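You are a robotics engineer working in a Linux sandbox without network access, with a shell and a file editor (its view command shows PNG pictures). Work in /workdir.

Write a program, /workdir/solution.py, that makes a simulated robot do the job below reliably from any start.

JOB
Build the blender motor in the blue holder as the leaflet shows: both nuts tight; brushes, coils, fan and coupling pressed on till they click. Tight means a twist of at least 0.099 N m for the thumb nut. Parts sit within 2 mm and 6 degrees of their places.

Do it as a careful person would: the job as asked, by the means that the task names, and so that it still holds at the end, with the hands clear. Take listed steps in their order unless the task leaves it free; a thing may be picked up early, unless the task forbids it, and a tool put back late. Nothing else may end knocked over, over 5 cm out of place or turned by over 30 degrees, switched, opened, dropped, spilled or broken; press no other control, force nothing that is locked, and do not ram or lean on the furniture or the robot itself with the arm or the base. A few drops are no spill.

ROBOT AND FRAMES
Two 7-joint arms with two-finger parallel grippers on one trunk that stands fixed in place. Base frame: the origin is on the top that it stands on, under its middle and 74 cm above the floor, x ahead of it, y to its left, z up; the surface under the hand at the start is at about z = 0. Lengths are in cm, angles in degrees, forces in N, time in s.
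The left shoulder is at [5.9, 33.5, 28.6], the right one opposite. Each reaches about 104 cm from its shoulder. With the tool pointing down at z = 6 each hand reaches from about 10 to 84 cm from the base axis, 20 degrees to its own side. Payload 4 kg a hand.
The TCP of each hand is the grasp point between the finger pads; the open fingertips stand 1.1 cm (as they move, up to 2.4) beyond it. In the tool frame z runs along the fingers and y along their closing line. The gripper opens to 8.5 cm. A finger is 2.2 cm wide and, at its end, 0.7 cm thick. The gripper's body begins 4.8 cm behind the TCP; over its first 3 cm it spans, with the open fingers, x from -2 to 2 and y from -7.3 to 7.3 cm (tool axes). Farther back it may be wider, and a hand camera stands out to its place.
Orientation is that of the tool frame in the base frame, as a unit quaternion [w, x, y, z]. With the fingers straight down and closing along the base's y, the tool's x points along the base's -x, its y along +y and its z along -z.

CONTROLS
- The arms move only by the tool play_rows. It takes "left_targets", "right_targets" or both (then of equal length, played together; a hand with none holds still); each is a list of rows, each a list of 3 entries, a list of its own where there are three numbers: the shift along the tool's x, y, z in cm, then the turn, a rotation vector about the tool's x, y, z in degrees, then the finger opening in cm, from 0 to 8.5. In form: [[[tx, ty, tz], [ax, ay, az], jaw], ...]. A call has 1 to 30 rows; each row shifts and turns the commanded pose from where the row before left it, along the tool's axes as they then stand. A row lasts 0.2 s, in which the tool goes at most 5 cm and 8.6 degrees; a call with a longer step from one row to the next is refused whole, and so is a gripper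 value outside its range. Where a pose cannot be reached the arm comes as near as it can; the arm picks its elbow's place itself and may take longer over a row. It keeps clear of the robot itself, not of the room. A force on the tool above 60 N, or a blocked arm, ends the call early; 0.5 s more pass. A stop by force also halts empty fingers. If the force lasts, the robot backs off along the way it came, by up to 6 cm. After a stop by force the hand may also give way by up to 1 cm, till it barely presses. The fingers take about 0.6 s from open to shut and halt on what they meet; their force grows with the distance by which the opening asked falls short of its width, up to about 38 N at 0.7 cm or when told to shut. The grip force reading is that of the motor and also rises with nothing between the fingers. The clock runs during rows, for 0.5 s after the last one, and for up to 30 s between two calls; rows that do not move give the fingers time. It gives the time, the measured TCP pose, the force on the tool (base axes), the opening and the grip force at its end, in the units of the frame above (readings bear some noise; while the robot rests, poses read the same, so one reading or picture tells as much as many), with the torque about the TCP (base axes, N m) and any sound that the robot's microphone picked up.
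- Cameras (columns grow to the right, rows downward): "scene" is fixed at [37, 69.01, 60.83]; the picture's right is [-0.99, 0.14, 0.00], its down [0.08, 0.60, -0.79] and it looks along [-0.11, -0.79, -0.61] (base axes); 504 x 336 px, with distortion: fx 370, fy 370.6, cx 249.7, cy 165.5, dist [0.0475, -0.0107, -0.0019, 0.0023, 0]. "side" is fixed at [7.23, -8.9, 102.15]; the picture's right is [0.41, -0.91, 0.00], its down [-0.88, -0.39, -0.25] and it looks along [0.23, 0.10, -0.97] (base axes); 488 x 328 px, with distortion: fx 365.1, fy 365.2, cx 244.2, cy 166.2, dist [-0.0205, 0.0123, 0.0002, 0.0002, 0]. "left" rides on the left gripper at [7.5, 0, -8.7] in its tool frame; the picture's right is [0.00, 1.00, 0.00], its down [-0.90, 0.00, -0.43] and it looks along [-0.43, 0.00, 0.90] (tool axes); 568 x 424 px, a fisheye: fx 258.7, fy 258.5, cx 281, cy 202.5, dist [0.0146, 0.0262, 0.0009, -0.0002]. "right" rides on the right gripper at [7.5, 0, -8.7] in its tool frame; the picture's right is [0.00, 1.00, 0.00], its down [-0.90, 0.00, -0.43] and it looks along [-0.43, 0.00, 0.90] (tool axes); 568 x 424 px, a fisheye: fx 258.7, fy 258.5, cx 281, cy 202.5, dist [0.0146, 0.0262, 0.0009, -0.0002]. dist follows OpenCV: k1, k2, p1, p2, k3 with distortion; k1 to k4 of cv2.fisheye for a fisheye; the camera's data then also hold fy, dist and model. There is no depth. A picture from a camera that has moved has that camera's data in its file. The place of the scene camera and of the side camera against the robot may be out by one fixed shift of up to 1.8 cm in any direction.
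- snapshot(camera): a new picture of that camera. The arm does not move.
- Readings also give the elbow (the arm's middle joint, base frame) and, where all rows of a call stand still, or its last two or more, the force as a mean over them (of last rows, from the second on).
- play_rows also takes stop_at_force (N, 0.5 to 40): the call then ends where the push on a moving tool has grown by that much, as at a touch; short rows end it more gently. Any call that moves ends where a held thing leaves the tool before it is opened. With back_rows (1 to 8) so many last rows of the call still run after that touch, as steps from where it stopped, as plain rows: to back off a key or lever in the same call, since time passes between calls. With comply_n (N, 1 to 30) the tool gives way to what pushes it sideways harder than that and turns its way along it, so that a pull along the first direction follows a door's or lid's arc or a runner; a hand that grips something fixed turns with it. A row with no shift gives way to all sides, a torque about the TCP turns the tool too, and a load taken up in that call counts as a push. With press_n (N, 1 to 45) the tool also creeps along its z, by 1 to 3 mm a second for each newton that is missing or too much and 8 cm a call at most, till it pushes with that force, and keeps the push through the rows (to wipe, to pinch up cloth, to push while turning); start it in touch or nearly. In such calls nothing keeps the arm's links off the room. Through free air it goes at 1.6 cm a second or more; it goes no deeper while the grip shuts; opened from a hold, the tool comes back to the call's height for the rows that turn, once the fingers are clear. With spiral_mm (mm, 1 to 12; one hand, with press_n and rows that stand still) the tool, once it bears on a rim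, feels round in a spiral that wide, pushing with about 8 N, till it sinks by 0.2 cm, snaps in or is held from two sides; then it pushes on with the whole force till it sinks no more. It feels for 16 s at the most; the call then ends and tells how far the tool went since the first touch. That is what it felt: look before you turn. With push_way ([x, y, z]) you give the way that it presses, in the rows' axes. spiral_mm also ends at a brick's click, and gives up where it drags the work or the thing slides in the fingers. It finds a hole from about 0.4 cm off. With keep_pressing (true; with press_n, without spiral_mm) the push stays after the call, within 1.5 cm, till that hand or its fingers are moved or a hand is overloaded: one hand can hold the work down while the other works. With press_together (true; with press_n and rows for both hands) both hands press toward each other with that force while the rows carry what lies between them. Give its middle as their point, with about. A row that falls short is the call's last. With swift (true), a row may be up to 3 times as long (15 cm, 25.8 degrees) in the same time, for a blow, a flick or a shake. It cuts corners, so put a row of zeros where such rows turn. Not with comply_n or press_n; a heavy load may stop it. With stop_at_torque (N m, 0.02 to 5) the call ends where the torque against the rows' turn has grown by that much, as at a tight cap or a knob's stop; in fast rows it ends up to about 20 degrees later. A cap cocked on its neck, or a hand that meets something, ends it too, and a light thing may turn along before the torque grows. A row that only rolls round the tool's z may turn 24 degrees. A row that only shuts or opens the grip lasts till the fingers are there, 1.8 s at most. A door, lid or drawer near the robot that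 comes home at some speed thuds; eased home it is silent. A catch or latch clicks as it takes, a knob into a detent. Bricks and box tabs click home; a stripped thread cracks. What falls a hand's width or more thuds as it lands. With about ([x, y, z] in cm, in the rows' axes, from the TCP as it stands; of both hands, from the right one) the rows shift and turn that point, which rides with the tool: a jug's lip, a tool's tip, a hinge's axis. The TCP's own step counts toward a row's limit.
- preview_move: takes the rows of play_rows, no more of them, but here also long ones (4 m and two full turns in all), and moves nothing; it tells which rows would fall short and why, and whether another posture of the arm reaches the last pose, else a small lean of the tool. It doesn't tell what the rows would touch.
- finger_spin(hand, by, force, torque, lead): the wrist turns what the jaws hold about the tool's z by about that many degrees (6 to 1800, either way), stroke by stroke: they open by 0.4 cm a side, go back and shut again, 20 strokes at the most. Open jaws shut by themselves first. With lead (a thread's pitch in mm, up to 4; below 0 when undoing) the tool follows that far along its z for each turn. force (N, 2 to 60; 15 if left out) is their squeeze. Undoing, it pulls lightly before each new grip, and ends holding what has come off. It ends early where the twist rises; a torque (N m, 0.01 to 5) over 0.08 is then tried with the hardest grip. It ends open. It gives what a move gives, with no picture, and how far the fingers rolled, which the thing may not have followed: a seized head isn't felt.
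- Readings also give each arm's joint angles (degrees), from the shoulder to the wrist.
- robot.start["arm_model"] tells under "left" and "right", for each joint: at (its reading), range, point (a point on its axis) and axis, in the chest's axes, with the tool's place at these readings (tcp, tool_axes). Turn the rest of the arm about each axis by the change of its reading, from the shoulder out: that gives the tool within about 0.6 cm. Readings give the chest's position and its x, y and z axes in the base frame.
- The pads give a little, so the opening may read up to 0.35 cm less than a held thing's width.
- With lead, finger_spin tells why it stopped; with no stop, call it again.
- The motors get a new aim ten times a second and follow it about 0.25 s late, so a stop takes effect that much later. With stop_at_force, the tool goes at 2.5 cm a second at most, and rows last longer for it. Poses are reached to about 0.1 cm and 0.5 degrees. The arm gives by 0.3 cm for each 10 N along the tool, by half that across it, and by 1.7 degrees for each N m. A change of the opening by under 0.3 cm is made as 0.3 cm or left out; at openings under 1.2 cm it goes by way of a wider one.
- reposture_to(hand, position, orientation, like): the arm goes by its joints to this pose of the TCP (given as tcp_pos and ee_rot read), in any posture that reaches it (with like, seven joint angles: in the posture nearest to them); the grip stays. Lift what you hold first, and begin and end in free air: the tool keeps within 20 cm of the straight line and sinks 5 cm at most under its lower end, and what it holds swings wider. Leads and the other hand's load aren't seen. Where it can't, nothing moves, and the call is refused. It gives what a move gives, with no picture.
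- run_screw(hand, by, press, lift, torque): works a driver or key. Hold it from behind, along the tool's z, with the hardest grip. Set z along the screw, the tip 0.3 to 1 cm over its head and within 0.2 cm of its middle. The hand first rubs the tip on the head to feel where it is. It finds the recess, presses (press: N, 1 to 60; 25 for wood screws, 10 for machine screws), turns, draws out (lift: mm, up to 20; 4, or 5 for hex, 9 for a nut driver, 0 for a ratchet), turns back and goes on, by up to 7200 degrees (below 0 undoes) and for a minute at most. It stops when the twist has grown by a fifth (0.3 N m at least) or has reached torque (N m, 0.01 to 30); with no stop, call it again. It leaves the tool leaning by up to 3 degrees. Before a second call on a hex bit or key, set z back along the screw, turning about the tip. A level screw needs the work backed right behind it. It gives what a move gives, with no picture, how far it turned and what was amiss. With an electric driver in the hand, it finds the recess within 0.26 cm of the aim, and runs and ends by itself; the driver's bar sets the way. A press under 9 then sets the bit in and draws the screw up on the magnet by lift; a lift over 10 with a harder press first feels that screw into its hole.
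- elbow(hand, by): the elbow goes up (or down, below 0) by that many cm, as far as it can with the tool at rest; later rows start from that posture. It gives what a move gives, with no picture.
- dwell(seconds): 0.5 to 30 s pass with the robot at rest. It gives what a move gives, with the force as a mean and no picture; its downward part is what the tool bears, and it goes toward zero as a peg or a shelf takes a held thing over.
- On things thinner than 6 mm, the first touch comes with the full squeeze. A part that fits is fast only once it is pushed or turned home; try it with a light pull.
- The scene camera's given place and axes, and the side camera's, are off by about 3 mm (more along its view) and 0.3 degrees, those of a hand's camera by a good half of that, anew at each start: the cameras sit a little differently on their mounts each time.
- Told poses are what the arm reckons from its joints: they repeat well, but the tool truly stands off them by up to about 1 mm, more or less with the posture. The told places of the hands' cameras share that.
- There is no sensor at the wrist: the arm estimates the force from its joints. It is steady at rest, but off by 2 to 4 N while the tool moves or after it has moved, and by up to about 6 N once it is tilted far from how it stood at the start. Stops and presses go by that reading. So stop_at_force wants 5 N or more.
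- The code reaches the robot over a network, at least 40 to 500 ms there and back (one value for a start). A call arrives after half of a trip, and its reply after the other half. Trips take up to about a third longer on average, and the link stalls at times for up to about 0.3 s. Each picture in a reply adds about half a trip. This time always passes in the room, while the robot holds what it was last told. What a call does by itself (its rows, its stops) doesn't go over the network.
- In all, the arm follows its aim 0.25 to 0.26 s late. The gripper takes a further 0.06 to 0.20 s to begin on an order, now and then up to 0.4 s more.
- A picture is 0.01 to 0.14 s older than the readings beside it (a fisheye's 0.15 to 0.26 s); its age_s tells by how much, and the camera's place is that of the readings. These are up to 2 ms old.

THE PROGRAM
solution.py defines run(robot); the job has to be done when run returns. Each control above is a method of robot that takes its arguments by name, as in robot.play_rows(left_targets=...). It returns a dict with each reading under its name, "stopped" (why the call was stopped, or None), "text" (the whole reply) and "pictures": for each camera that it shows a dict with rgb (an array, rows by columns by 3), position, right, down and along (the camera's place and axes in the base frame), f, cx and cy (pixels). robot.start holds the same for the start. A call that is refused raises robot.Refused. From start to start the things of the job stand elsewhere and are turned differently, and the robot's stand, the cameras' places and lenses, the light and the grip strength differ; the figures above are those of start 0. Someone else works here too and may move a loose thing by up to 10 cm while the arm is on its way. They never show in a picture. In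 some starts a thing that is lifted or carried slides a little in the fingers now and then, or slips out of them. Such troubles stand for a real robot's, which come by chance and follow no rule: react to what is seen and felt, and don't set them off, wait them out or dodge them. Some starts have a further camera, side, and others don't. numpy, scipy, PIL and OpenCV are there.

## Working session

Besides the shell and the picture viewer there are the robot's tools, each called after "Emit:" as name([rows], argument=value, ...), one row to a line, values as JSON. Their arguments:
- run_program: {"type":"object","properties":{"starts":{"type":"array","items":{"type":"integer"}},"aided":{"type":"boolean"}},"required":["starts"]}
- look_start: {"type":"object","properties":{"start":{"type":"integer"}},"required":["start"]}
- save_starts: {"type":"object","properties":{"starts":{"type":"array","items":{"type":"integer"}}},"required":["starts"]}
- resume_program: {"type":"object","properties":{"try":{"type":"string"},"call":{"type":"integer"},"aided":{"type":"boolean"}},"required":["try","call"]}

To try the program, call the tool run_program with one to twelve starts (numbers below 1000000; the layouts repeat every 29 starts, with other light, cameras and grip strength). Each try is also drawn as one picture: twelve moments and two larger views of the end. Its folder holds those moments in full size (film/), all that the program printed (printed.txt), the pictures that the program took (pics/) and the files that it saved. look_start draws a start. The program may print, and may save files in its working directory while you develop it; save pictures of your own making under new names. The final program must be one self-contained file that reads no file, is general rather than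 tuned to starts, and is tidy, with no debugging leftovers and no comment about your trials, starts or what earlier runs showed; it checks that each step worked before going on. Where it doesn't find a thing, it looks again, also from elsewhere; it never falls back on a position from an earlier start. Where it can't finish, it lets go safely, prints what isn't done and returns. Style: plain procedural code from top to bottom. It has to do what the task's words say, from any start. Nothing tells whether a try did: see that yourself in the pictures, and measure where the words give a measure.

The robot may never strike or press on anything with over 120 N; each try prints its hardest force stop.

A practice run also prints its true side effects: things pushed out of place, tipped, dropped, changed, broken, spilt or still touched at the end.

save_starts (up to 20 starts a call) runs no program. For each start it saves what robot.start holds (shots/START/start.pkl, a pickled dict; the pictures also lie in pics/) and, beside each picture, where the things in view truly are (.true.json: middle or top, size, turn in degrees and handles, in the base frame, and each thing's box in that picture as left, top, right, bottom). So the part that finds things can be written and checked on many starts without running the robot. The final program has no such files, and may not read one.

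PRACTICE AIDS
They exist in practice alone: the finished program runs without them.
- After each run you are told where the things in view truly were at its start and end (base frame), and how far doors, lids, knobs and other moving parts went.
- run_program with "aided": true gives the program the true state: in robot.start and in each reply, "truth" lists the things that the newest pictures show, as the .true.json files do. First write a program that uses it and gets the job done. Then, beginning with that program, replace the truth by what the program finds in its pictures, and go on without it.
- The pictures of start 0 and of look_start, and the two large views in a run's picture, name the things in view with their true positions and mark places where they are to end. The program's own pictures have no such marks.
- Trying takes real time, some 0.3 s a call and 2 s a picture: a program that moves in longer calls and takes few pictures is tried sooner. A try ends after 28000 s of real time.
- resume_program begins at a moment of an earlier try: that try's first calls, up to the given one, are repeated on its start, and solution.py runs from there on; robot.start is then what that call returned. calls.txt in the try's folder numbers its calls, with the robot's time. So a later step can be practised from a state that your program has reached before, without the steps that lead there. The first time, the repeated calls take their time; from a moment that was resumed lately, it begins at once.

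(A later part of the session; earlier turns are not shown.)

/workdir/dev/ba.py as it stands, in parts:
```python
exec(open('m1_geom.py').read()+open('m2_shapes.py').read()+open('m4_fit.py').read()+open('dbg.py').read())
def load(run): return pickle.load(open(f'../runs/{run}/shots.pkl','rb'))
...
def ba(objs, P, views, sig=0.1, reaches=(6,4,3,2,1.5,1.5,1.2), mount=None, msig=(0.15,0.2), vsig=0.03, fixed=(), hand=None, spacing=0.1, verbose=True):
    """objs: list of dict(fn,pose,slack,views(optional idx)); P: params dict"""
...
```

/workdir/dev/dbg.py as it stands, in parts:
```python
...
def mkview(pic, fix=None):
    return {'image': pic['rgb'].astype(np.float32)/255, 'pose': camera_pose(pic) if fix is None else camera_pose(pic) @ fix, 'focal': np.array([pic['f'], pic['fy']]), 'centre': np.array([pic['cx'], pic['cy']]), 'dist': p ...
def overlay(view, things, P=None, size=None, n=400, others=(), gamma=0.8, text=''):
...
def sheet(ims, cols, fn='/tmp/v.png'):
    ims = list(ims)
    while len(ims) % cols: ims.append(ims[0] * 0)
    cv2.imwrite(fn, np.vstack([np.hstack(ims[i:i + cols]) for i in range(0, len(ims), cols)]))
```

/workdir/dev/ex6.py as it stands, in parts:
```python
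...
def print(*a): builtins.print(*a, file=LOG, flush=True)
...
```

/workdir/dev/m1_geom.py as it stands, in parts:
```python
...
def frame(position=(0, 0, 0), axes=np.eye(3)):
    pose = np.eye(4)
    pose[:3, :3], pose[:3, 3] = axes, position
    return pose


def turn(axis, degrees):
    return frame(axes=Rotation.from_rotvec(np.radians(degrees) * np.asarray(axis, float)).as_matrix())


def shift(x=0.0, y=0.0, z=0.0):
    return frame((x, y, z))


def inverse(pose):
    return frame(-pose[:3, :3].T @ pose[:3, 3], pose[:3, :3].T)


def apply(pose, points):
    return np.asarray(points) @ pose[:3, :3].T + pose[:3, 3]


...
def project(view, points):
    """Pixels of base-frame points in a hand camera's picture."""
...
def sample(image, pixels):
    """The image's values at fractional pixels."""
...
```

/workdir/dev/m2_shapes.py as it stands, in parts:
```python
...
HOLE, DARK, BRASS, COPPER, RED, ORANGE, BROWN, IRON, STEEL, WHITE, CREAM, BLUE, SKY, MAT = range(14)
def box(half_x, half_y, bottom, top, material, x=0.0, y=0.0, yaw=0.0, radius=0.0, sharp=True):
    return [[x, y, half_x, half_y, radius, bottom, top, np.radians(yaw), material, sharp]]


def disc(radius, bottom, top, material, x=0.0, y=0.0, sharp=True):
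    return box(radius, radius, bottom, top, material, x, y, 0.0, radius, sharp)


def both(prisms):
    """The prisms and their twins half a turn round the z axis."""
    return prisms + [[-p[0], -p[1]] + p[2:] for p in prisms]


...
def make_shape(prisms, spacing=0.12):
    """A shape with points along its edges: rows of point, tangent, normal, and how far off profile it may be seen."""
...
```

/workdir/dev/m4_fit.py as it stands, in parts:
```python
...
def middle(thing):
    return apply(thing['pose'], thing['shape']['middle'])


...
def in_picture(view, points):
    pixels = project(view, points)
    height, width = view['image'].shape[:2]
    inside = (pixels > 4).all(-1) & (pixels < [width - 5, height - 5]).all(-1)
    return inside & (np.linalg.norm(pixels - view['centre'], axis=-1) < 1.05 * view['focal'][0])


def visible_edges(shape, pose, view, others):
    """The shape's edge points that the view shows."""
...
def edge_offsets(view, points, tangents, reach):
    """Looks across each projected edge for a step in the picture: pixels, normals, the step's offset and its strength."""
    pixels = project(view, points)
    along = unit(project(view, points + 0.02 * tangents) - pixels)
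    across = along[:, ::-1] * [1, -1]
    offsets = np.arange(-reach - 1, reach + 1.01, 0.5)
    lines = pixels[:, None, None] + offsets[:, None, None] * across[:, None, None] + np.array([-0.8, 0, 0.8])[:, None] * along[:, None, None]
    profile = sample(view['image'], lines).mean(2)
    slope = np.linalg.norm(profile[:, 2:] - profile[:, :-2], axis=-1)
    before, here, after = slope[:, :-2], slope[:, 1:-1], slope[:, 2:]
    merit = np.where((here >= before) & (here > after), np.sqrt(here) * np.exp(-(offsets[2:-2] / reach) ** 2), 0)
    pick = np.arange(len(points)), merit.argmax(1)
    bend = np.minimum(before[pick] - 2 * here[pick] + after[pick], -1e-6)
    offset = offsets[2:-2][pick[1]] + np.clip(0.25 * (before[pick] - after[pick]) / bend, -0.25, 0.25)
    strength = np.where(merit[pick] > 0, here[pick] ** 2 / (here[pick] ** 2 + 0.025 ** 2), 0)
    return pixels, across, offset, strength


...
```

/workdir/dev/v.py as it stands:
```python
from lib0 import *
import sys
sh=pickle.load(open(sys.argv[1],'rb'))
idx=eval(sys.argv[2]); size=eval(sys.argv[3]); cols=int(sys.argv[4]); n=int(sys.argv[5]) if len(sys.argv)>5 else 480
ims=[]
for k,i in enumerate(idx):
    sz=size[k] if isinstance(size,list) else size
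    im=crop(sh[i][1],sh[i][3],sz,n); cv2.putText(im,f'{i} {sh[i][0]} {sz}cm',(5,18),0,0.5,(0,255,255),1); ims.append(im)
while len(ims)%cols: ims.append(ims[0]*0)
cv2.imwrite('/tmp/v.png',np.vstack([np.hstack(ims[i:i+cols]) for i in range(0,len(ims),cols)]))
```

View /tmp/v.png

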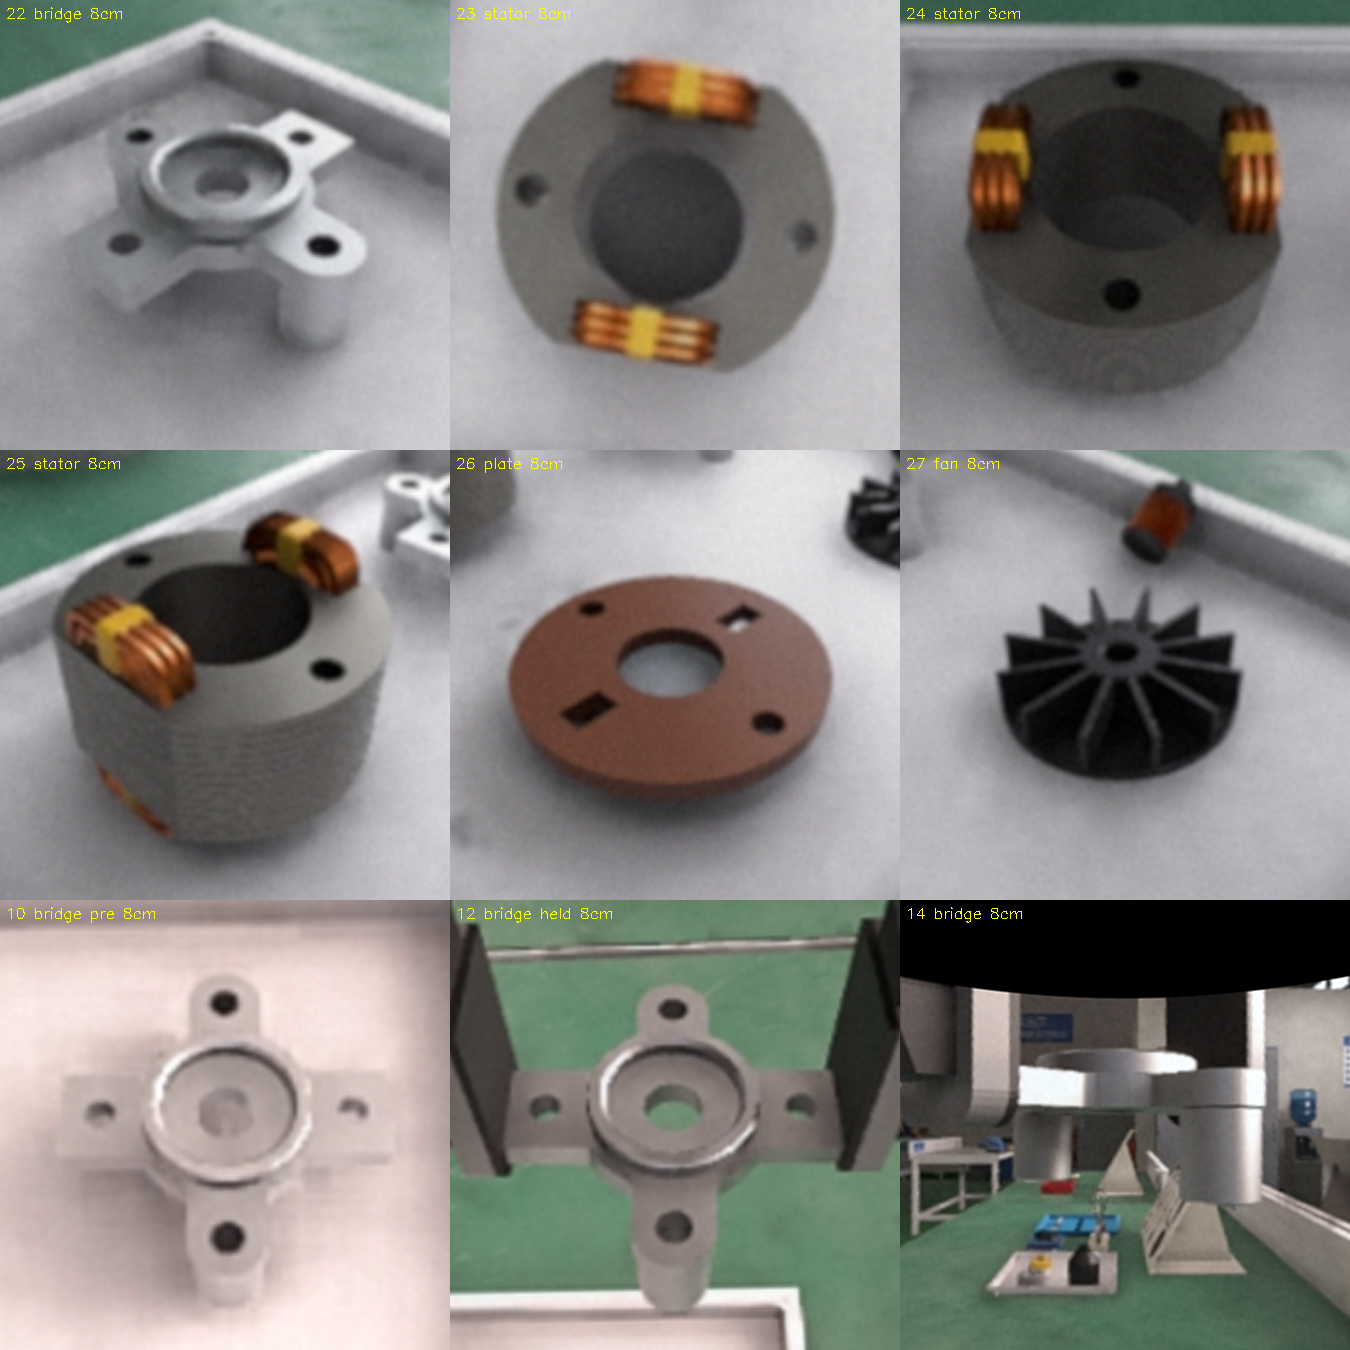

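```bash
cd /workdir/dev; cat >> ba.py <<'E'
def truth(start):
    out=[]
    for f in sorted(glob.glob(f'../shots/{start}/pics/*.true.json')):
        d=json.load(open(f)); d=d if isinstance(d,list) else d['things']
        for t in d:
            if not any(t['name']==u['name'] and t['centre']==u['centre'] for u in out): out.append(t)
    return out
def tpose(t): return shift(t['centre'][0],t['centre'][1],t['foot_top_z'][0])@turn(Z,t['yaw'])
E
cat > b2.py <<'E'
exec(open('ba.py').read())
sh=load('009_start11'); M=np.load('mount11.npy'); T=truth(11)
f=lambda n,k=0:[t for t in T if t['name']==n][k]
def stator(p): return (disc(p['r'],p['z0'],p['z1'],IRON)+both(box(3,1,-1,5,HOLE,y=p['fl']+1))+disc(p['b'],-1,5,HOLE)+both(disc(p['h'],-1,5,HOLE,x=p['sx']))+both(box(1.15,0.4,0,4.15,COPPER,y=1.98,radius=0.2,sharp=False)))
def plate(p): return disc(p['pr'],0,0.4,BROWN)+disc(p['pb'],-1,5,HOLE)+both(disc(p['ph'],-1,5,HOLE,x=p['psx']))+both(box(p['sw'],p['sl'],-1,5,HOLE,y=p['sy']))
def bridge(p): return (both(disc(p['lr'],0,p['t1'],STEEL,x=p['bsx']))+box(p['bsx'],p['lr'],p['t0'],p['t1'],STEEL)+box(p['aw'],p['al'],p['t0'],p['t1'],STEEL)+disc(p['hub'],p['t0'],p['t1'],STEEL)+disc(p['rim'],p['t0'],p['top'],STEEL)
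   +disc(p['seat'],p['sz'],5,HOLE)+disc(p['ch'],-1,5,HOLE)+both(disc(p['bh'],-1,5,HOLE,x=p['bsx']))+both(disc(p['kh'],-1,5,HOLE,y=p['ky'])))
def fan(p):
    s=disc(p['fr'],0,p['fz'],DARK)+disc(p['fh'],0,p['ft'],DARK)+disc(p['fb'],-1,5,HOLE)
    for k in range(6): s+=box(p['bl'],0.05,0,p['bt'],DARK,yaw=30*k)
    return s
P=dict(r=2.8,z0=0.6,z1=3.6,fl=2.4,b=1.55,h=0.3,sx=2.2,pr=2.85,pb=0.95,ph=0.3,psx=2.2,sw=0.28,sl=0.43,sy=1.85,lr=0.65,t0=1.5,t1=2.0,bsx=2.2,aw=0.8,al=2.8,hub=1.5,rim=1.38,top=2.3,seat=1.08,sz=1.75,ch=0.5,bh=0.29,kh=0.27,ky=2.2,fr=2.2,fz=0.15,fh=0.72,ft=0.95,fb=0.31,bl=2.2,bt=0.9)
V=[mkview(sh[i][1]) for i in (22,23,24,25,26,27)]
sl=[0.05,0.05,0.01,0.01,0.01,1]
O=[dict(fn=stator,pose=tpose(f('wound stator')),slack=sl),dict(fn=plate,pose=tpose(f('brush plate')),slack=sl),dict(fn=bridge,pose=tpose(f('bridge bracket')),slack=sl),
   dict(fn=fan,pose=frame(sh[27][3]*[1,1,0]+[0,0,0.4])@turn(Z,f('wound stator')['yaw']),slack=[0.3,0.3,0.01,0.01,0.01,5])]
P,M=ba(O,P,V,sig=0.06,reaches=(4,3,3,2,2,1.5,1.5,1.2),mount=M,msig=(0.01,0.02))
sheet([overlay(V[i],[O[j]],None,7.5,450) for i,j in ((0,2),(1,0),(3,0),(4,1),(5,3),(1,3))],3)
E
time python3 b2.py
```

```text
n 10171 med res 0.356
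r=2.769(5) z0=0.556(17) z1=3.381(10) fl=2.270(6) b=1.489(5) h=0.253(5) sx=2.230(8) pr=2.820(4) pb=0.961(5) ph=0.251(6) psx=2.235(8) sw=0.263(7) sl=0.406(7) sy=1.841(7) lr=0.621(4) t0=1.381(11) t1=1.866(9) bsx=2.237(6) aw=0.811(5) al=2.808(7) hub=1.604(7) rim=1.284(7) top=2.094(10) seat=1.246(8) sz=1.700(19) ch=0.479(12) bh=0.230(6) kh=0.226(5) ky=2.141(8) fr=2.146(6) fz=0.023(9) fh=0.705(7) ft=0.960(9) fb=0.280(10) bl=2.152(5) bt=0.893(8)
pose [18.918 -8.604  0.396] yaw -0.5 z axis [-0.  0.  1.]
pose [28.85  -8.686  1.099] yaw -0.52 z axis [-0. -0.  1.]
pose [19.004  0.88   0.39 ] yaw -0.56 z axis [-0.  0.  1.]
pose [28.967  0.775  0.42 ] yaw -0.71 z axis [-0.  0.  1.]
mount [-0.057  0.035 -0.013] [ 0.113 -0.119  0.175] view shifts rms [0.02  0.043 0.048]
real	0m3.126s
user	0m4.267s
sys	0m0.144s
```

View /tmp/v.png

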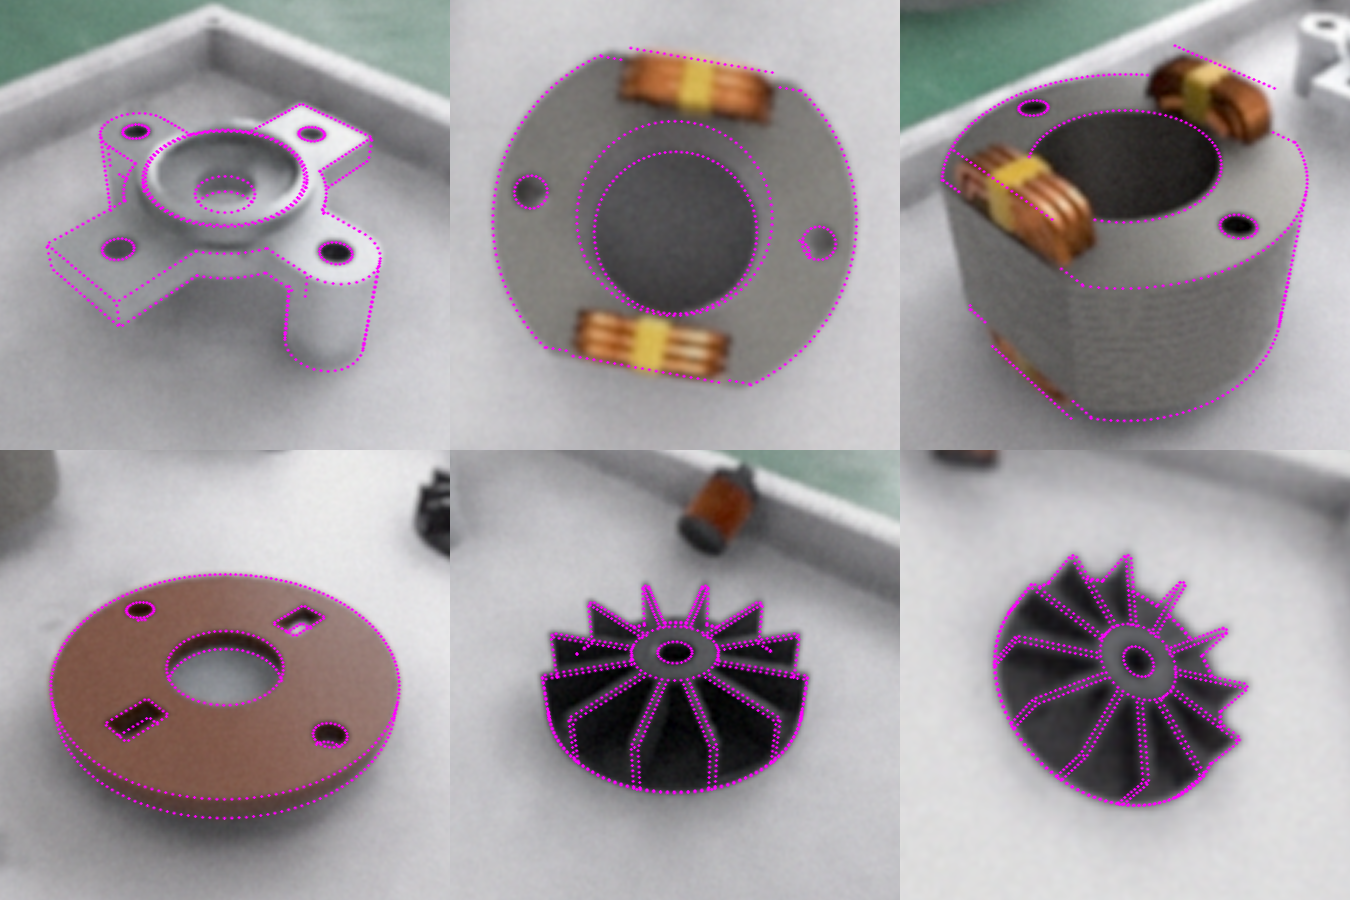

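```bash
cd /workdir/dev; python3 - <<'E'
s=open('m4_fit.py').read()
s=s.replace("""    profile = sample(view['image'], lines).mean(2)
    slope = np.linalg.norm(profile[:, 2:] - profile[:, :-2], axis=-1)
""","""    profile = (np.maximum(sample(view['image'], lines), 0) ** GAMMA).mean(2)
    slope = np.linalg.norm(profile[:, 2:] - profile[:, :-2], axis=-1) / (GAMMA * (profile.mean((1, 2))[:, None] + 0.01) ** (1 - 1 / GAMMA))
""")
s=s.replace("STEPS =","GAMMA = 2.2\nSTEPS =")
open('m4_fit.py','w').write(s)
E
cat > b1.py <<'E'
exec(open('ba.py').read())
sh=load('009_start11')
V=[mkview(sh[i][1]) for i in range(6,16)]
def holder(p):
    return (box(p['wx'],p['wy'],0,p['wz'],STEEL)+box(p['bx'],p['by'],0.001,p['bz'],BLUE,radius=0.3)+disc(p['dr'],p['bz']-0.1,p['dz'],STEEL)+both(disc(p['er'],p['bz']-0.1,p['dz'],STEEL,x=p['sx']))
      +disc(p['rr'],p['bz'],p['rz'],STEEL,sharp=False)+disc(p['hr'],p['hz'],5,HOLE,sharp=False)+both(disc(p['tr'],p['bz'],p['tz'],IRON,x=p['sx2']))+both(disc(p['ur'],p['tz']-0.01,p['uz'],WHITE,x=p['sx2'])))
P=dict(wx=6.1,wy=3.75,wz=0.75,bx=4.5,by=3.76,bz=1.2,dr=2.4,dz=1.3,er=0.65,sx=2.22,sx2=2.22,rr=1.35,rz=2.0,sr=1.1,sz=1.7,hr=0.5,hz=1.0,tr=0.25,tz=9.2,ur=0.25,uz=9.9)
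o=dict(fn=holder,pose=shift(49.98,-5.0,0)@turn(Z,0),slack=[1,1,0.001,0.01,0.01,5])
P,M=ba([o],P,V,sig=0.2,reaches=(3,3,2,2,1.5,1.5,1.2),msig=(0.1,0.2))
np.save('mount11.npy',M)
E
python3 b1.py; python3 b2.py
```

```text
n 13021 med res 0.189
wx=6.070(20) wy=3.706(13) wz=0.726(25) bx=4.552(15) by=3.753(13) bz=1.137(24) dr=2.364(8) dz=1.259(24) er=0.645(13) sx=2.209(19) sx2=2.222(8) rr=1.350(200) rz=2.000(200) sr=1.100(200) sz=1.700(200) hr=0.500(200) hz=1.000(200) tr=0.241(2) tz=9.108(30) ur=0.246(3) uz=9.730(29)
pose [49.993 -4.985  0.   ] yaw 0.01 z axis [-0. -0.  1.]
mount [-0.085  0.052 -0.065] [ 0.055 -0.067  0.137] view shifts rms [0.039 0.03  0.036]
n 10371 med res 0.308
r=2.791(4) z0=0.582(17) z1=3.398(9) fl=2.315(5) b=1.512(4) h=0.281(5) sx=2.236(8) pr=2.842(4) pb=0.966(5) ph=0.276(5) psx=2.239(7) sw=0.275(6) sl=0.426(6) sy=1.846(7) lr=0.629(4) t0=1.386(11) t1=1.880(9) bsx=2.245(5) aw=0.801(5) al=2.799(7) hub=1.600(6) rim=1.319(6) top=2.159(10) seat=1.287(7) sz=1.689(19) ch=0.472(13) bh=0.274(5) kh=0.259(5) ky=2.151(7) fr=2.189(5) fz=0.009(8) fh=0.676(8) ft=0.979(9) fb=0.337(6) bl=2.201(4) bt=0.968(7)
pose [18.925 -8.606  0.393] yaw -0.45 z axis [-0.  0.  1.]
pose [28.883 -8.687  1.108] yaw -0.56 z axis [-0.  0.  1.]
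pose [19.01   0.891  0.392] yaw -0.49 z axis [-0.  0.  1.]
pose [28.989  0.804  0.414] yaw -0.54 z axis [ 0. -0.  1.]
mount [-0.081  0.038 -0.082] [ 0.044 -0.056  0.155] view shifts rms [0.021 0.037 0.036]
```

```bash
cd /workdir/dev; python3 v.py ../runs/009_start11/shots.pkl "[16,17,18,19,20,21]" "[12,18,12,18,12,18]" 6 270; cp /tmp/v.png /tmp/a.png; python3 v.py ../runs/008_start19/shots.pkl "[2,4,6,12,22,24,26,32,34,42,44,46]" 4.5 6 270; python3 -c "
import cv2,numpy as np
cv2.imwrite('/tmp/v.png',np.vstack([cv2.imread('/tmp/a.png'),cv2.imread('/tmp/v.png')]))"; python3 - <<'E'
exec(open('ba.py').read())
for t in truth(11): print(t['name'],t['centre'],t['yaw'],t['tilt'])
E
```

```text
wound stator [19.0, -8.7, 2.5] -1.0 0
wound rotor [49.7, 7.9, 6.7] -2.0 0
brush plate [29.0, -8.8, 1.3] -1.0 0
bridge bracket [19.1, 0.8, 1.6] -1.0 0
shaft bearing [62.3, -13.7, 0.8] -16.0 0
long spacer [68.6, -15.5, 1.4] -16.0 0
short spacer [74.8, -17.3, 0.9] -16.0 0
shaft bearing [64.0, -7.7, 0.8] -16.0 0
long spacer [70.3, -9.5, 1.4] -16.0 0
short spacer [76.5, -11.3, 0.9] -16.0 0
thumb nut [65.8, -1.7, 1.1] -16.0 0
carbon brush [28.1, 25.1, 0.6] 63.0 90
choke coil [26.2, 5.2, 1.4] -105.0 121
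thumb nut [72.0, -3.5, 1.1] -16.0 0
carbon brush [69.8, 7.4, 0.6] -95.0 90
choke coil [52.3, 1.5, 0.6] -1.0 90
```

View /tmp/v.png

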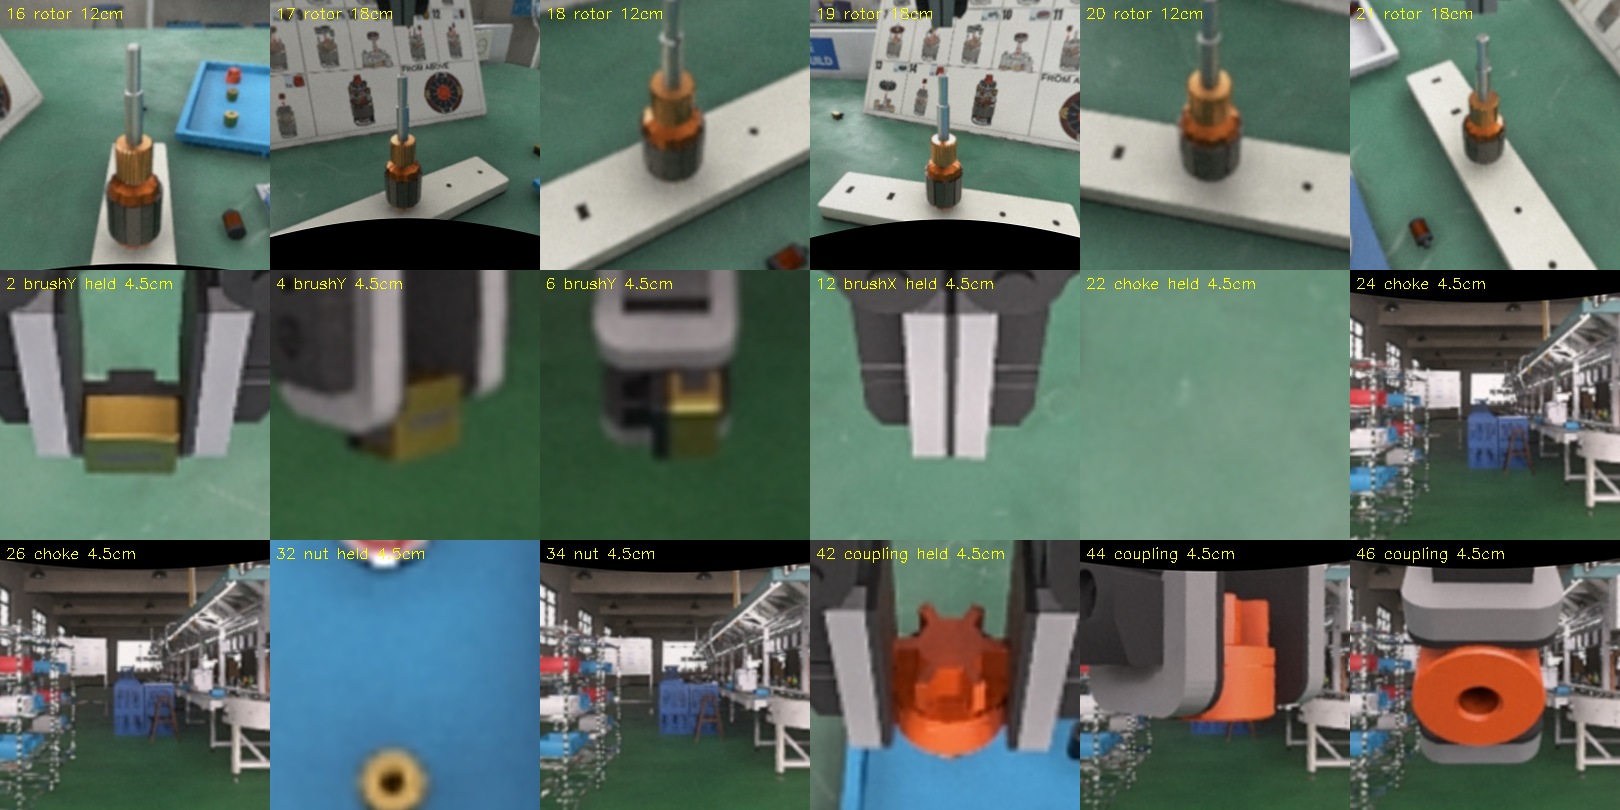

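```bash
cd /workdir/dev; cat > b3.py <<'E'
exec(open('ba.py').read())
sh=load('009_start11'); M=np.load('mount11.npy')
V=[mkview(s[1],M) for s in sh]
def ortho(idx,pose,hx,hy,z,res=0.05):
    G=np.stack(np.meshgrid(np.arange(-hx,hx,res),np.arange(hy,-hy,-res)),-1)
    P=apply(pose,np.dstack([G,np.full(G.shape[:2],z)]))
    A=np.array([np.where(in_picture(V[i],P)[...,None],sample(V[i]['image'],project(V[i],P)),np.nan) for i in idx])
    im=(np.clip(np.nan_to_num(np.nanmedian(A,0)),0,1)[:,:,::-1]*255).astype(np.uint8).copy()
    for x in np.arange(-20,21,2):
        u=int((x+hx)/res); cv2.line(im,(u,0),(u,6),(0,255,255)); cv2.putText(im,str(x),(u-5,18),0,0.35,(0,255,255),1)
        u=int((hy-x)/res); cv2.line(im,(0,u),(6,u),(0,255,255)); cv2.putText(im,str(x),(8,u+3),0,0.35,(0,255,255),1)
    return im
import warnings; warnings.simplefilter('ignore')
a=np.vstack([ortho([6,8,9,10,11,12,13,17,18,19,20,21],shift(49.7,7.9)@turn(Z,-2),13,4.2,z) for z in (1.6,2.0,2.4)])
b=ortho(list(range(28,38))+[6,7],shift(70.3,-9.5)@turn(Z,-16),13,12.6,1.6)
c=ortho(list(range(22,28)),shift(24,-4)@turn(Z,-1),13,12.6,1.6)
n=min(len(a),len(b))
cv2.imwrite('/tmp/v.png',np.hstack([a[:n],b[:n],c[:n]]))
E
python3 b3.py
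```

```text
(no output)
```

View /tmp/v.png

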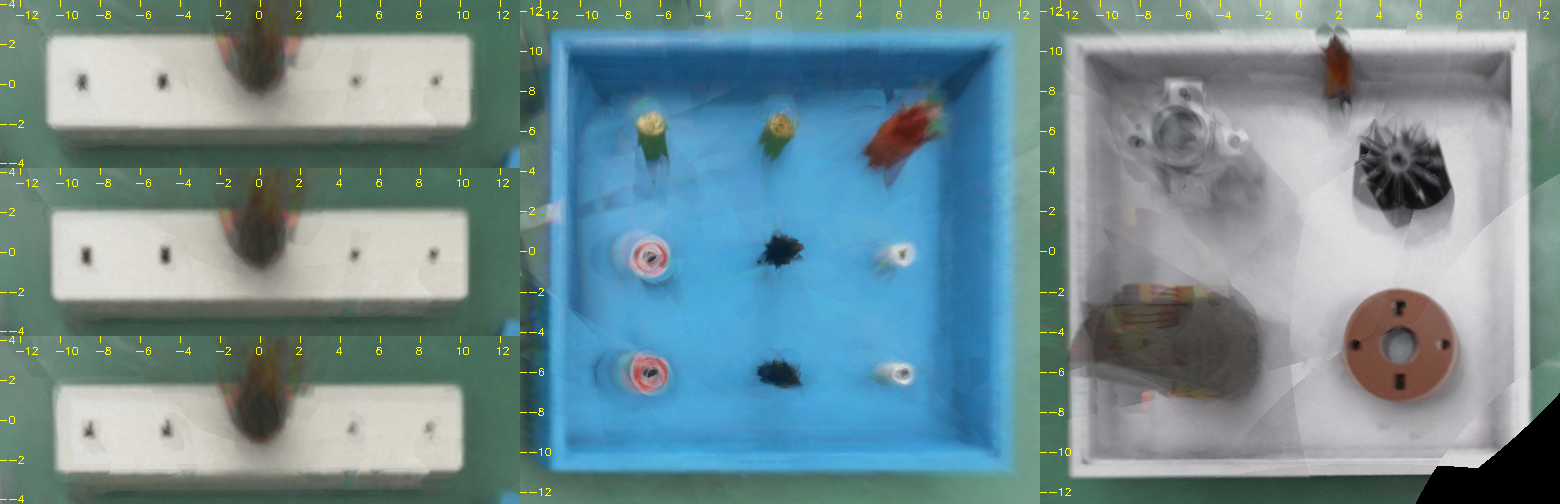

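```bash
cd /workdir/dev; cat > b4.py <<'E'
exec(open('ba.py').read())
sh=load('009_start11'); M=np.load('mount11.npy'); T=truth(11)
f=lambda n,k=0:[t for t in T if t['name']==n][k]
def stand(p): return box(p['sx'],p['sy'],0,p['sz'],CREAM,radius=0.25)+box(p['w'],p['l'],1.0,5,HOLE,x=-p['a'])+box(p['w'],p['l'],1.0,5,HOLE,x=-p['b'])+disc(p['h'],1.0,5,HOLE,x=p['a'])+disc(p['h'],1.0,5,HOLE,x=p['b'])
def rotor(p): return disc(p['r0'],0,p['z5'],STEEL)+disc(p['r6'],0.01,p['z6'],STEEL)+disc(1.25,1.5,6.0,COPPER,sharp=False)+disc(p['r1'],p['z1'],p['z2'],IRON)+disc(p['r3'],5.9,p['z4'],BRASS)
P=dict(sx=10.4,sy=2.2,sz=1.9,w=0.27,l=0.42,a=4.75,b=8.7,h=0.27,r0=0.4,z5=9.7,r6=0.3,z6=12.0,r1=1.43,z1=2.5,z2=5.2,r3=0.8,z4=7.7)
V=[mkview(sh[i][1]) for i in (16,17,18,19,20,21,9,11,13)]
O=[dict(fn=stand,pose=shift(49.7,7.9)@turn(Z,-2),slack=[0.2,0.2,0.001,0.01,0.01,2],spacing=0.2),dict(fn=rotor,pose=tpose(f('wound rotor')),slack=[0.1,0.1,0.01,0.3,0.3,0.01])]
P,_=ba(O,P,V,sig=0.15,reaches=(4,3,3,2,2,1.5,1.5,1.2),mount=M,msig=(0.01,0.02))
ims=[overlay(V[i],O,O[1]['pose'][:3,3]+6*Z,s,400) for i,s in ((0,13),(1,13),(3,13),(3,22))]
def tray(p,c): return box(p['tx'],p['ty'],0,p['tz'],c)+box(p['tx']-p['t'],p['ty']-p['t'],0.4,5,HOLE)
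def bearing(p): return disc(p['b0'],0,p['bz'],STEEL)+disc(p['b1'],0,p['bz'],RED)+disc(p['b2'],0,p['bz'],STEEL)+disc(p['b3'],-1,2,HOLE)
def sp(p,h,c): return disc(p['s0'],0,p[h],c)+disc(p['s1'],-1,3,HOLE)
def nut(p): return disc(p['n1'],0,0.5,BRASS)+disc(p['n0'],p['nb'],p['nz'],BRASS)+disc(p['n2'],-1,3,HOLE)
def coupling(p):
    s=disc(p['c0'],0,p['cz'],ORANGE)+disc(p['c1'],0,p['ct'],ORANGE)
    for k in range(3): s+=box(p['c2'],p['c3'],0,p['ct'],ORANGE,yaw=60*k)
    return s
P=dict(tx=11.5,ty=11,tz=1.7,t=0.6,b0=1.05,b1=0.88,b2=0.58,b3=0.43,bz=0.78,s0=0.55,s1=0.29,hl=2.0,hs=1.0,n1=0.42,n0=0.65,nb=0.3,nz=1.4,n2=0.25,c0=1.0,cz=1.15,c1=0.55,ct=1.9,c2=0.9,c3=0.13)
V=[mkview(sh[i][1]) for i in range(28,38)]
sl=[0.1,0.1,0.01,0.01,0.01,0.01]; TP=shift(70.3,-9.5)@turn(Z,-16)
O=[dict(fn=lambda p:tray(p,SKY),pose=TP@shift(0,0.1),slack=[0.2,0.2,0.001,0.01,0.01,2],spacing=0.4)]
for k in (0,1):
    O+=[dict(fn=bearing,pose=tpose(f('shaft bearing',k)),slack=sl),dict(fn=lambda p:sp(p,'hl',DARK),pose=tpose(f('long spacer',k)),slack=sl),dict(fn=lambda p:sp(p,'hs',WHITE),pose=tpose(f('short spacer',k)),slack=sl),dict(fn=nut,pose=tpose(f('thumb nut',k)),slack=sl)]
O+=[dict(fn=coupling,pose=TP@shift(6.5,6.2,0.4),slack=[0.2,0.2,0.01,0.01,0.01,5])]
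P,_=ba(O,P,V,sig=0.1,reaches=(4,3,3,2,2,1.5,1.5,1.2),mount=M,msig=(0.01,0.02),verbose=True)
for o in O[1:]: print((inverse(O[0]['pose'])@o['pose'])[:2,3],end='')
ims+=[overlay(V[i],O,middle(O[j]),s,400) for i,j,s in ((1,5,4),(5,2,4),(5,7,3),(8,8,3),(8,9,4),(7,9,4),(7,8,3),(4,0,30))]
P=dict(tx=11.5,ty=11,tz=1.7,t=0.6)
V=[mkview(sh[i][1]) for i in range(22,28)]
O=[dict(fn=lambda p:tray(p,WHITE),pose=shift(24,-3.95)@turn(Z,-0.5),slack=[0.2,0.2,0.001,0.01,0.01,2],spacing=0.4)]
P,_=ba(O,P,V,sig=0.1,reaches=(4,3,3,2,2,1.5,1.5,1.2),mount=M,msig=(0.01,0.02))
sheet(ims,4)
E
time python3 b4.py | grep -v '^pose.*[0-9]  *0\.[34]'
```

```text
n 7101 med res 0.222
sx=10.437(9) sy=2.188(3) sz=1.830(9) w=0.281(9) l=0.431(13) a=4.777(9) b=8.751(10) h=0.254(5) r0=0.403(4) z5=9.791(22) r6=0.289(4) z6=11.890(16) r1=1.430(3) z1=2.340(17) z2=5.058(18) r3=0.784(5) z4=7.609(15)
pose [49.678  7.888  0.   ] yaw -1.76 z axis [0. 0. 1.]
pose [49.684  7.879  0.698] yaw -2.0 z axis [-0.001 -0.     1.   ]
mount [-0.084  0.043 -0.083] [ 0.063 -0.064  0.137] view shifts rms [0.052 0.048 0.043]
n 12167 med res 0.301
tx=11.400(15) ty=10.895(13) tz=1.637(7) t=0.552(5) b0=1.033(3) b1=0.962(4) b2=0.519(5) b3=0.485(5) bz=0.730(7) s0=0.591(1) s1=0.276(3) hl=1.939(6) hs=0.959(7) n1=0.524(12) n0=0.691(3) nb=0.159(14) nz=1.376(9) n2=0.256(5) c0=0.985(3) cz=1.008(8) c1=0.497(8) ct=1.768(6) c2=0.888(5) c3=0.112(4)
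pose [70.3   -9.449 -0.   ] yaw -16.02 z axis [ 0. -0.  1.]
mount [-0.086  0.021 -0.096] [ 0.049 -0.072  0.146] view shifts rms [0.045 0.063 0.056]
[-6.49  -6.244][ 0.008 -6.158][ 6.433 -6.151][-6.44   6.144][-6.437 -0.043][ 0.01 -0.02][ 6.44  -0.016][0.008 6.127][6.454 6.127]n 1735 med res 0.294
tx=11.464(20) ty=10.856(22) tz=1.637(24) t=0.512(9)
pose [23.928 -3.979 -0.   ] yaw -0.59 z axis [-0. -0.  1.]
mount [-0.082  0.049 -0.07 ] [ 0.052 -0.06   0.149] view shifts rms [0.023 0.013 0.029]
real	0m4.598s
user	0m6.776s
sys	0m0.108s
```

View /tmp/v.png

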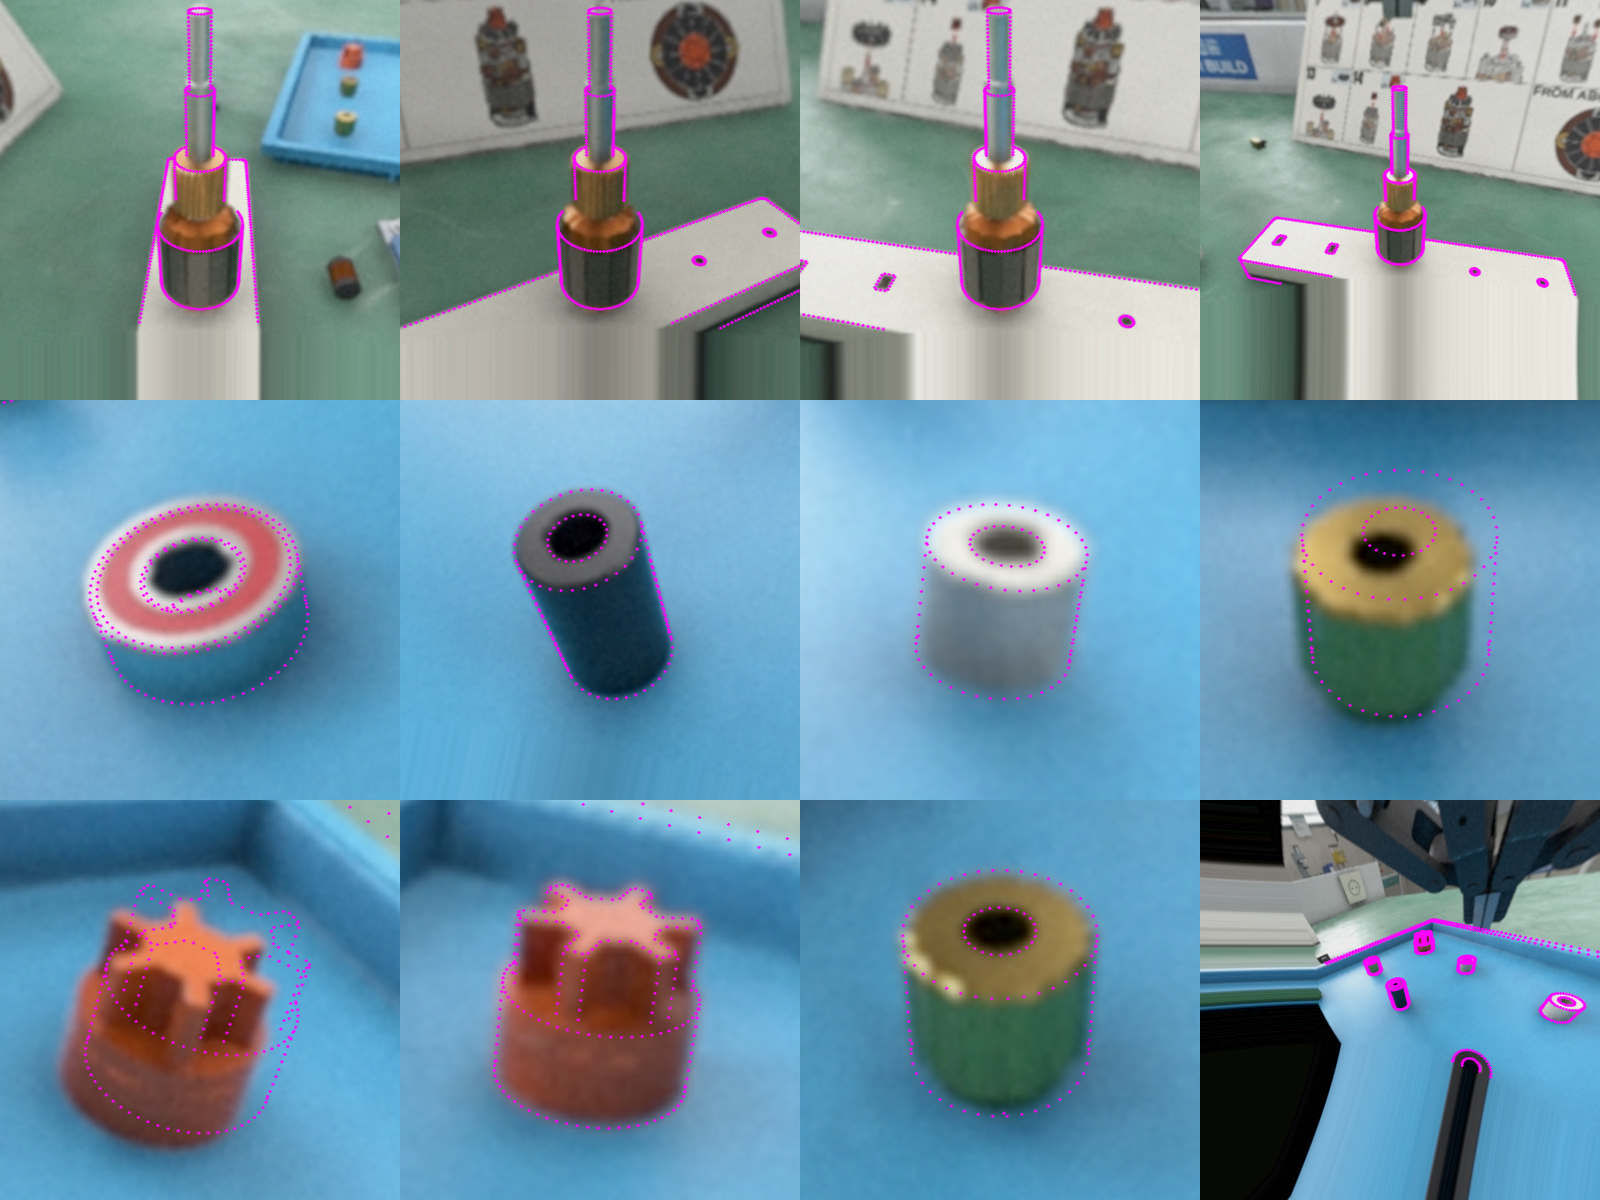

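```bash
cd /workdir/dev; cat > b5.py <<'E'
exec(open('ba.py').read())
sh=load('009_start11'); M=np.load('mount11.npy')
print([ (s[4],s[1]['age_s']) for s in sh[:6]], [s[1]['age_s'] for s in sh[33:38]])
ims=[]
for i in (0,2,4,5):
    im=sh[i][1]['rgb'][:,:,::-1]
    ims.append(cv2.resize(im[0:230,130:430],None,fx=2.6,fy=2.6,interpolation=cv2.INTER_CUBIC))
sheet(ims,2)
E
python3 b5.py
```

```text
[(8.52, 0.2), (6.0, 0.2), (4.0, 0.2), (1.99, 0.223), (1.2, 0.222), (0.0, 0.222)] [0.218, 0.208, 0.199, 0.209, 0.21]
```

View /tmp/v.png

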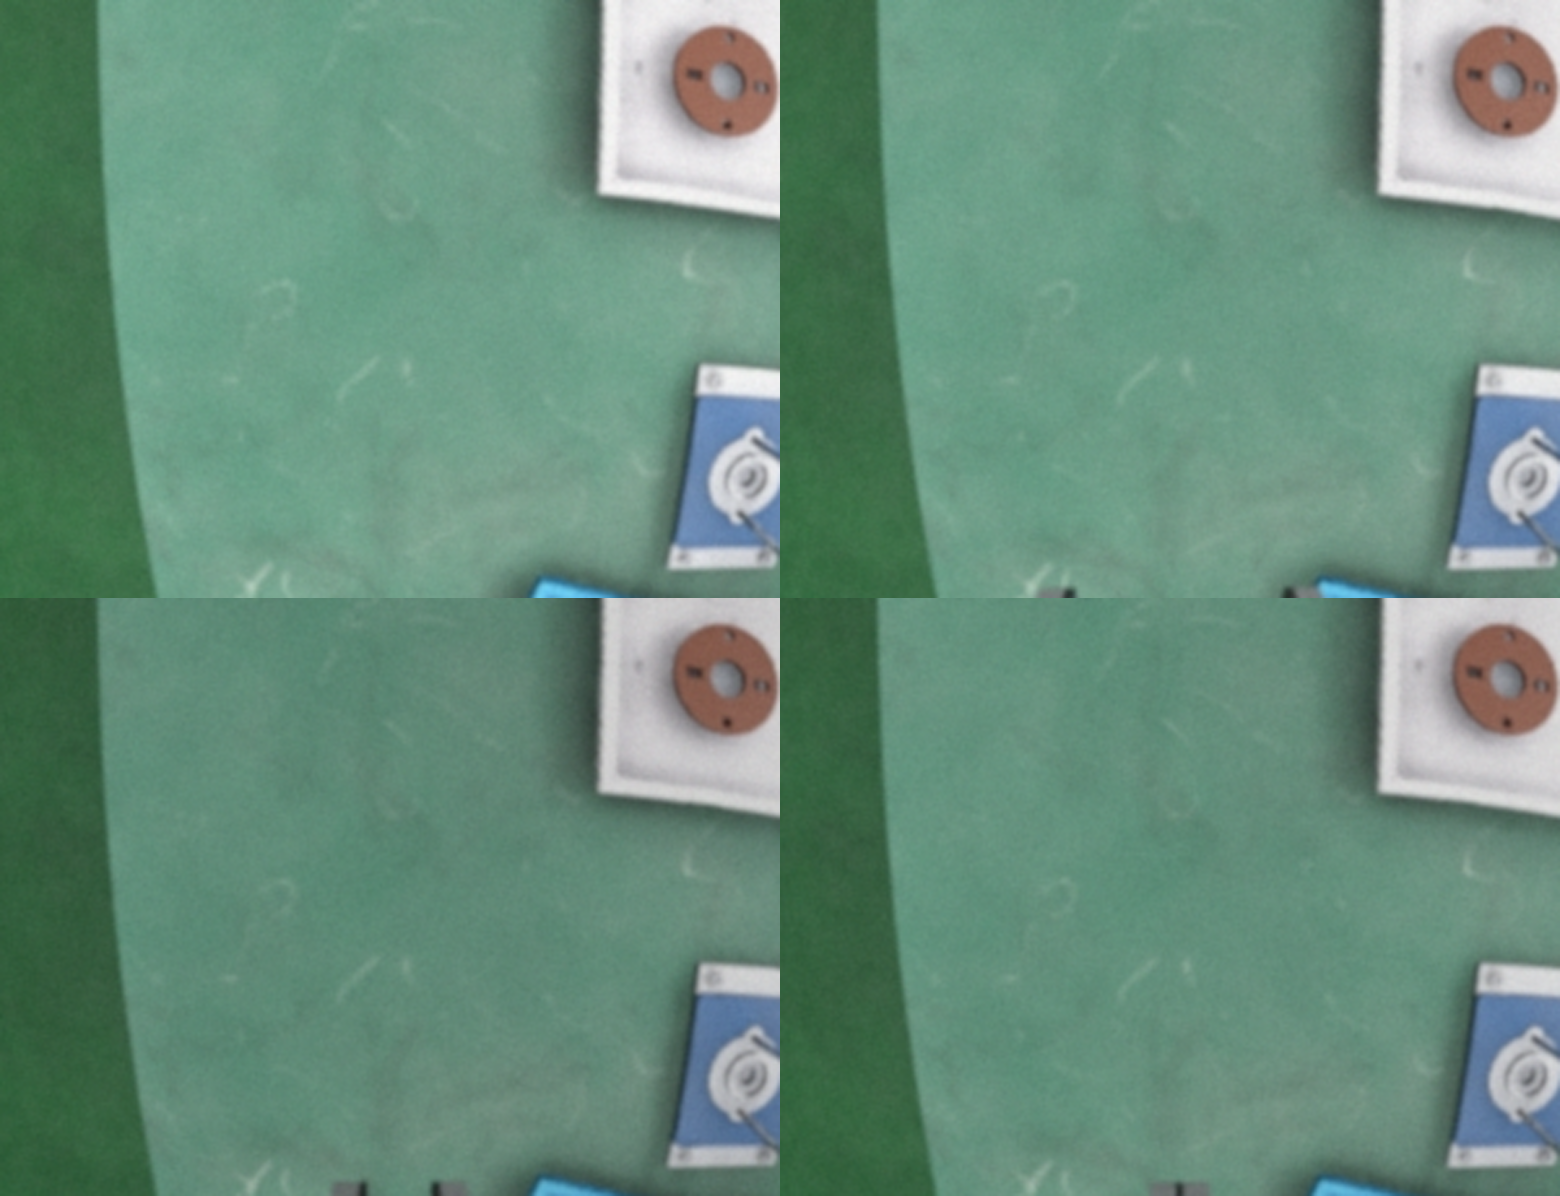

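```bash
cd /workdir/dev; cat > b5.py <<'E'
exec(open('ba.py').read())
sh=load('009_start11'); M=np.load('mount11.npy')
def tip(w): return 1.0+np.sqrt(5.705**2-(w/2-0.5)**2)-4.3
def pads(p,w):
    t=tip(w)+p['t']; y0=w/2+p['y0']
    return both(box(p['x'],p['g']/2,t-p['l'],t,DARK,y=y0+p['g']/2)+box(p['x'],p['b']/2,t-p['l'],t,WHITE,y=y0+p['g']+p['b']/2))
P=dict(t=0,y0=0,x=1.1,g=0.12,b=0.58,l=3.7)
ims=[]
for i in (0,1,2,3,4,5):
    v=mkview(sh[i][1],M); T=frame(*sh[i][2]); w=sh[i][4]
    im=cv2.resize(sh[i][1]['rgb'][200:424,140:420,::-1],None,fx=2,fy=2,interpolation=cv2.INTER_CUBIC); im=(255*(im/255)**0.7).astype(np.uint8)
    s=make_shape(pads(P,w),0.2); e=visible_edges(s,T,v,[])
    for u in project(v,apply(T,e[:,:3])): cv2.circle(im,tuple(np.round(((u-[140,200]+0.5)*2-0.5)*16).astype(int)),10,(255,0,255),-1,cv2.LINE_AA,4)
    ims.append(im)
sheet(ims,3)
E
python3 b5.py
```

```text
(no output)
```

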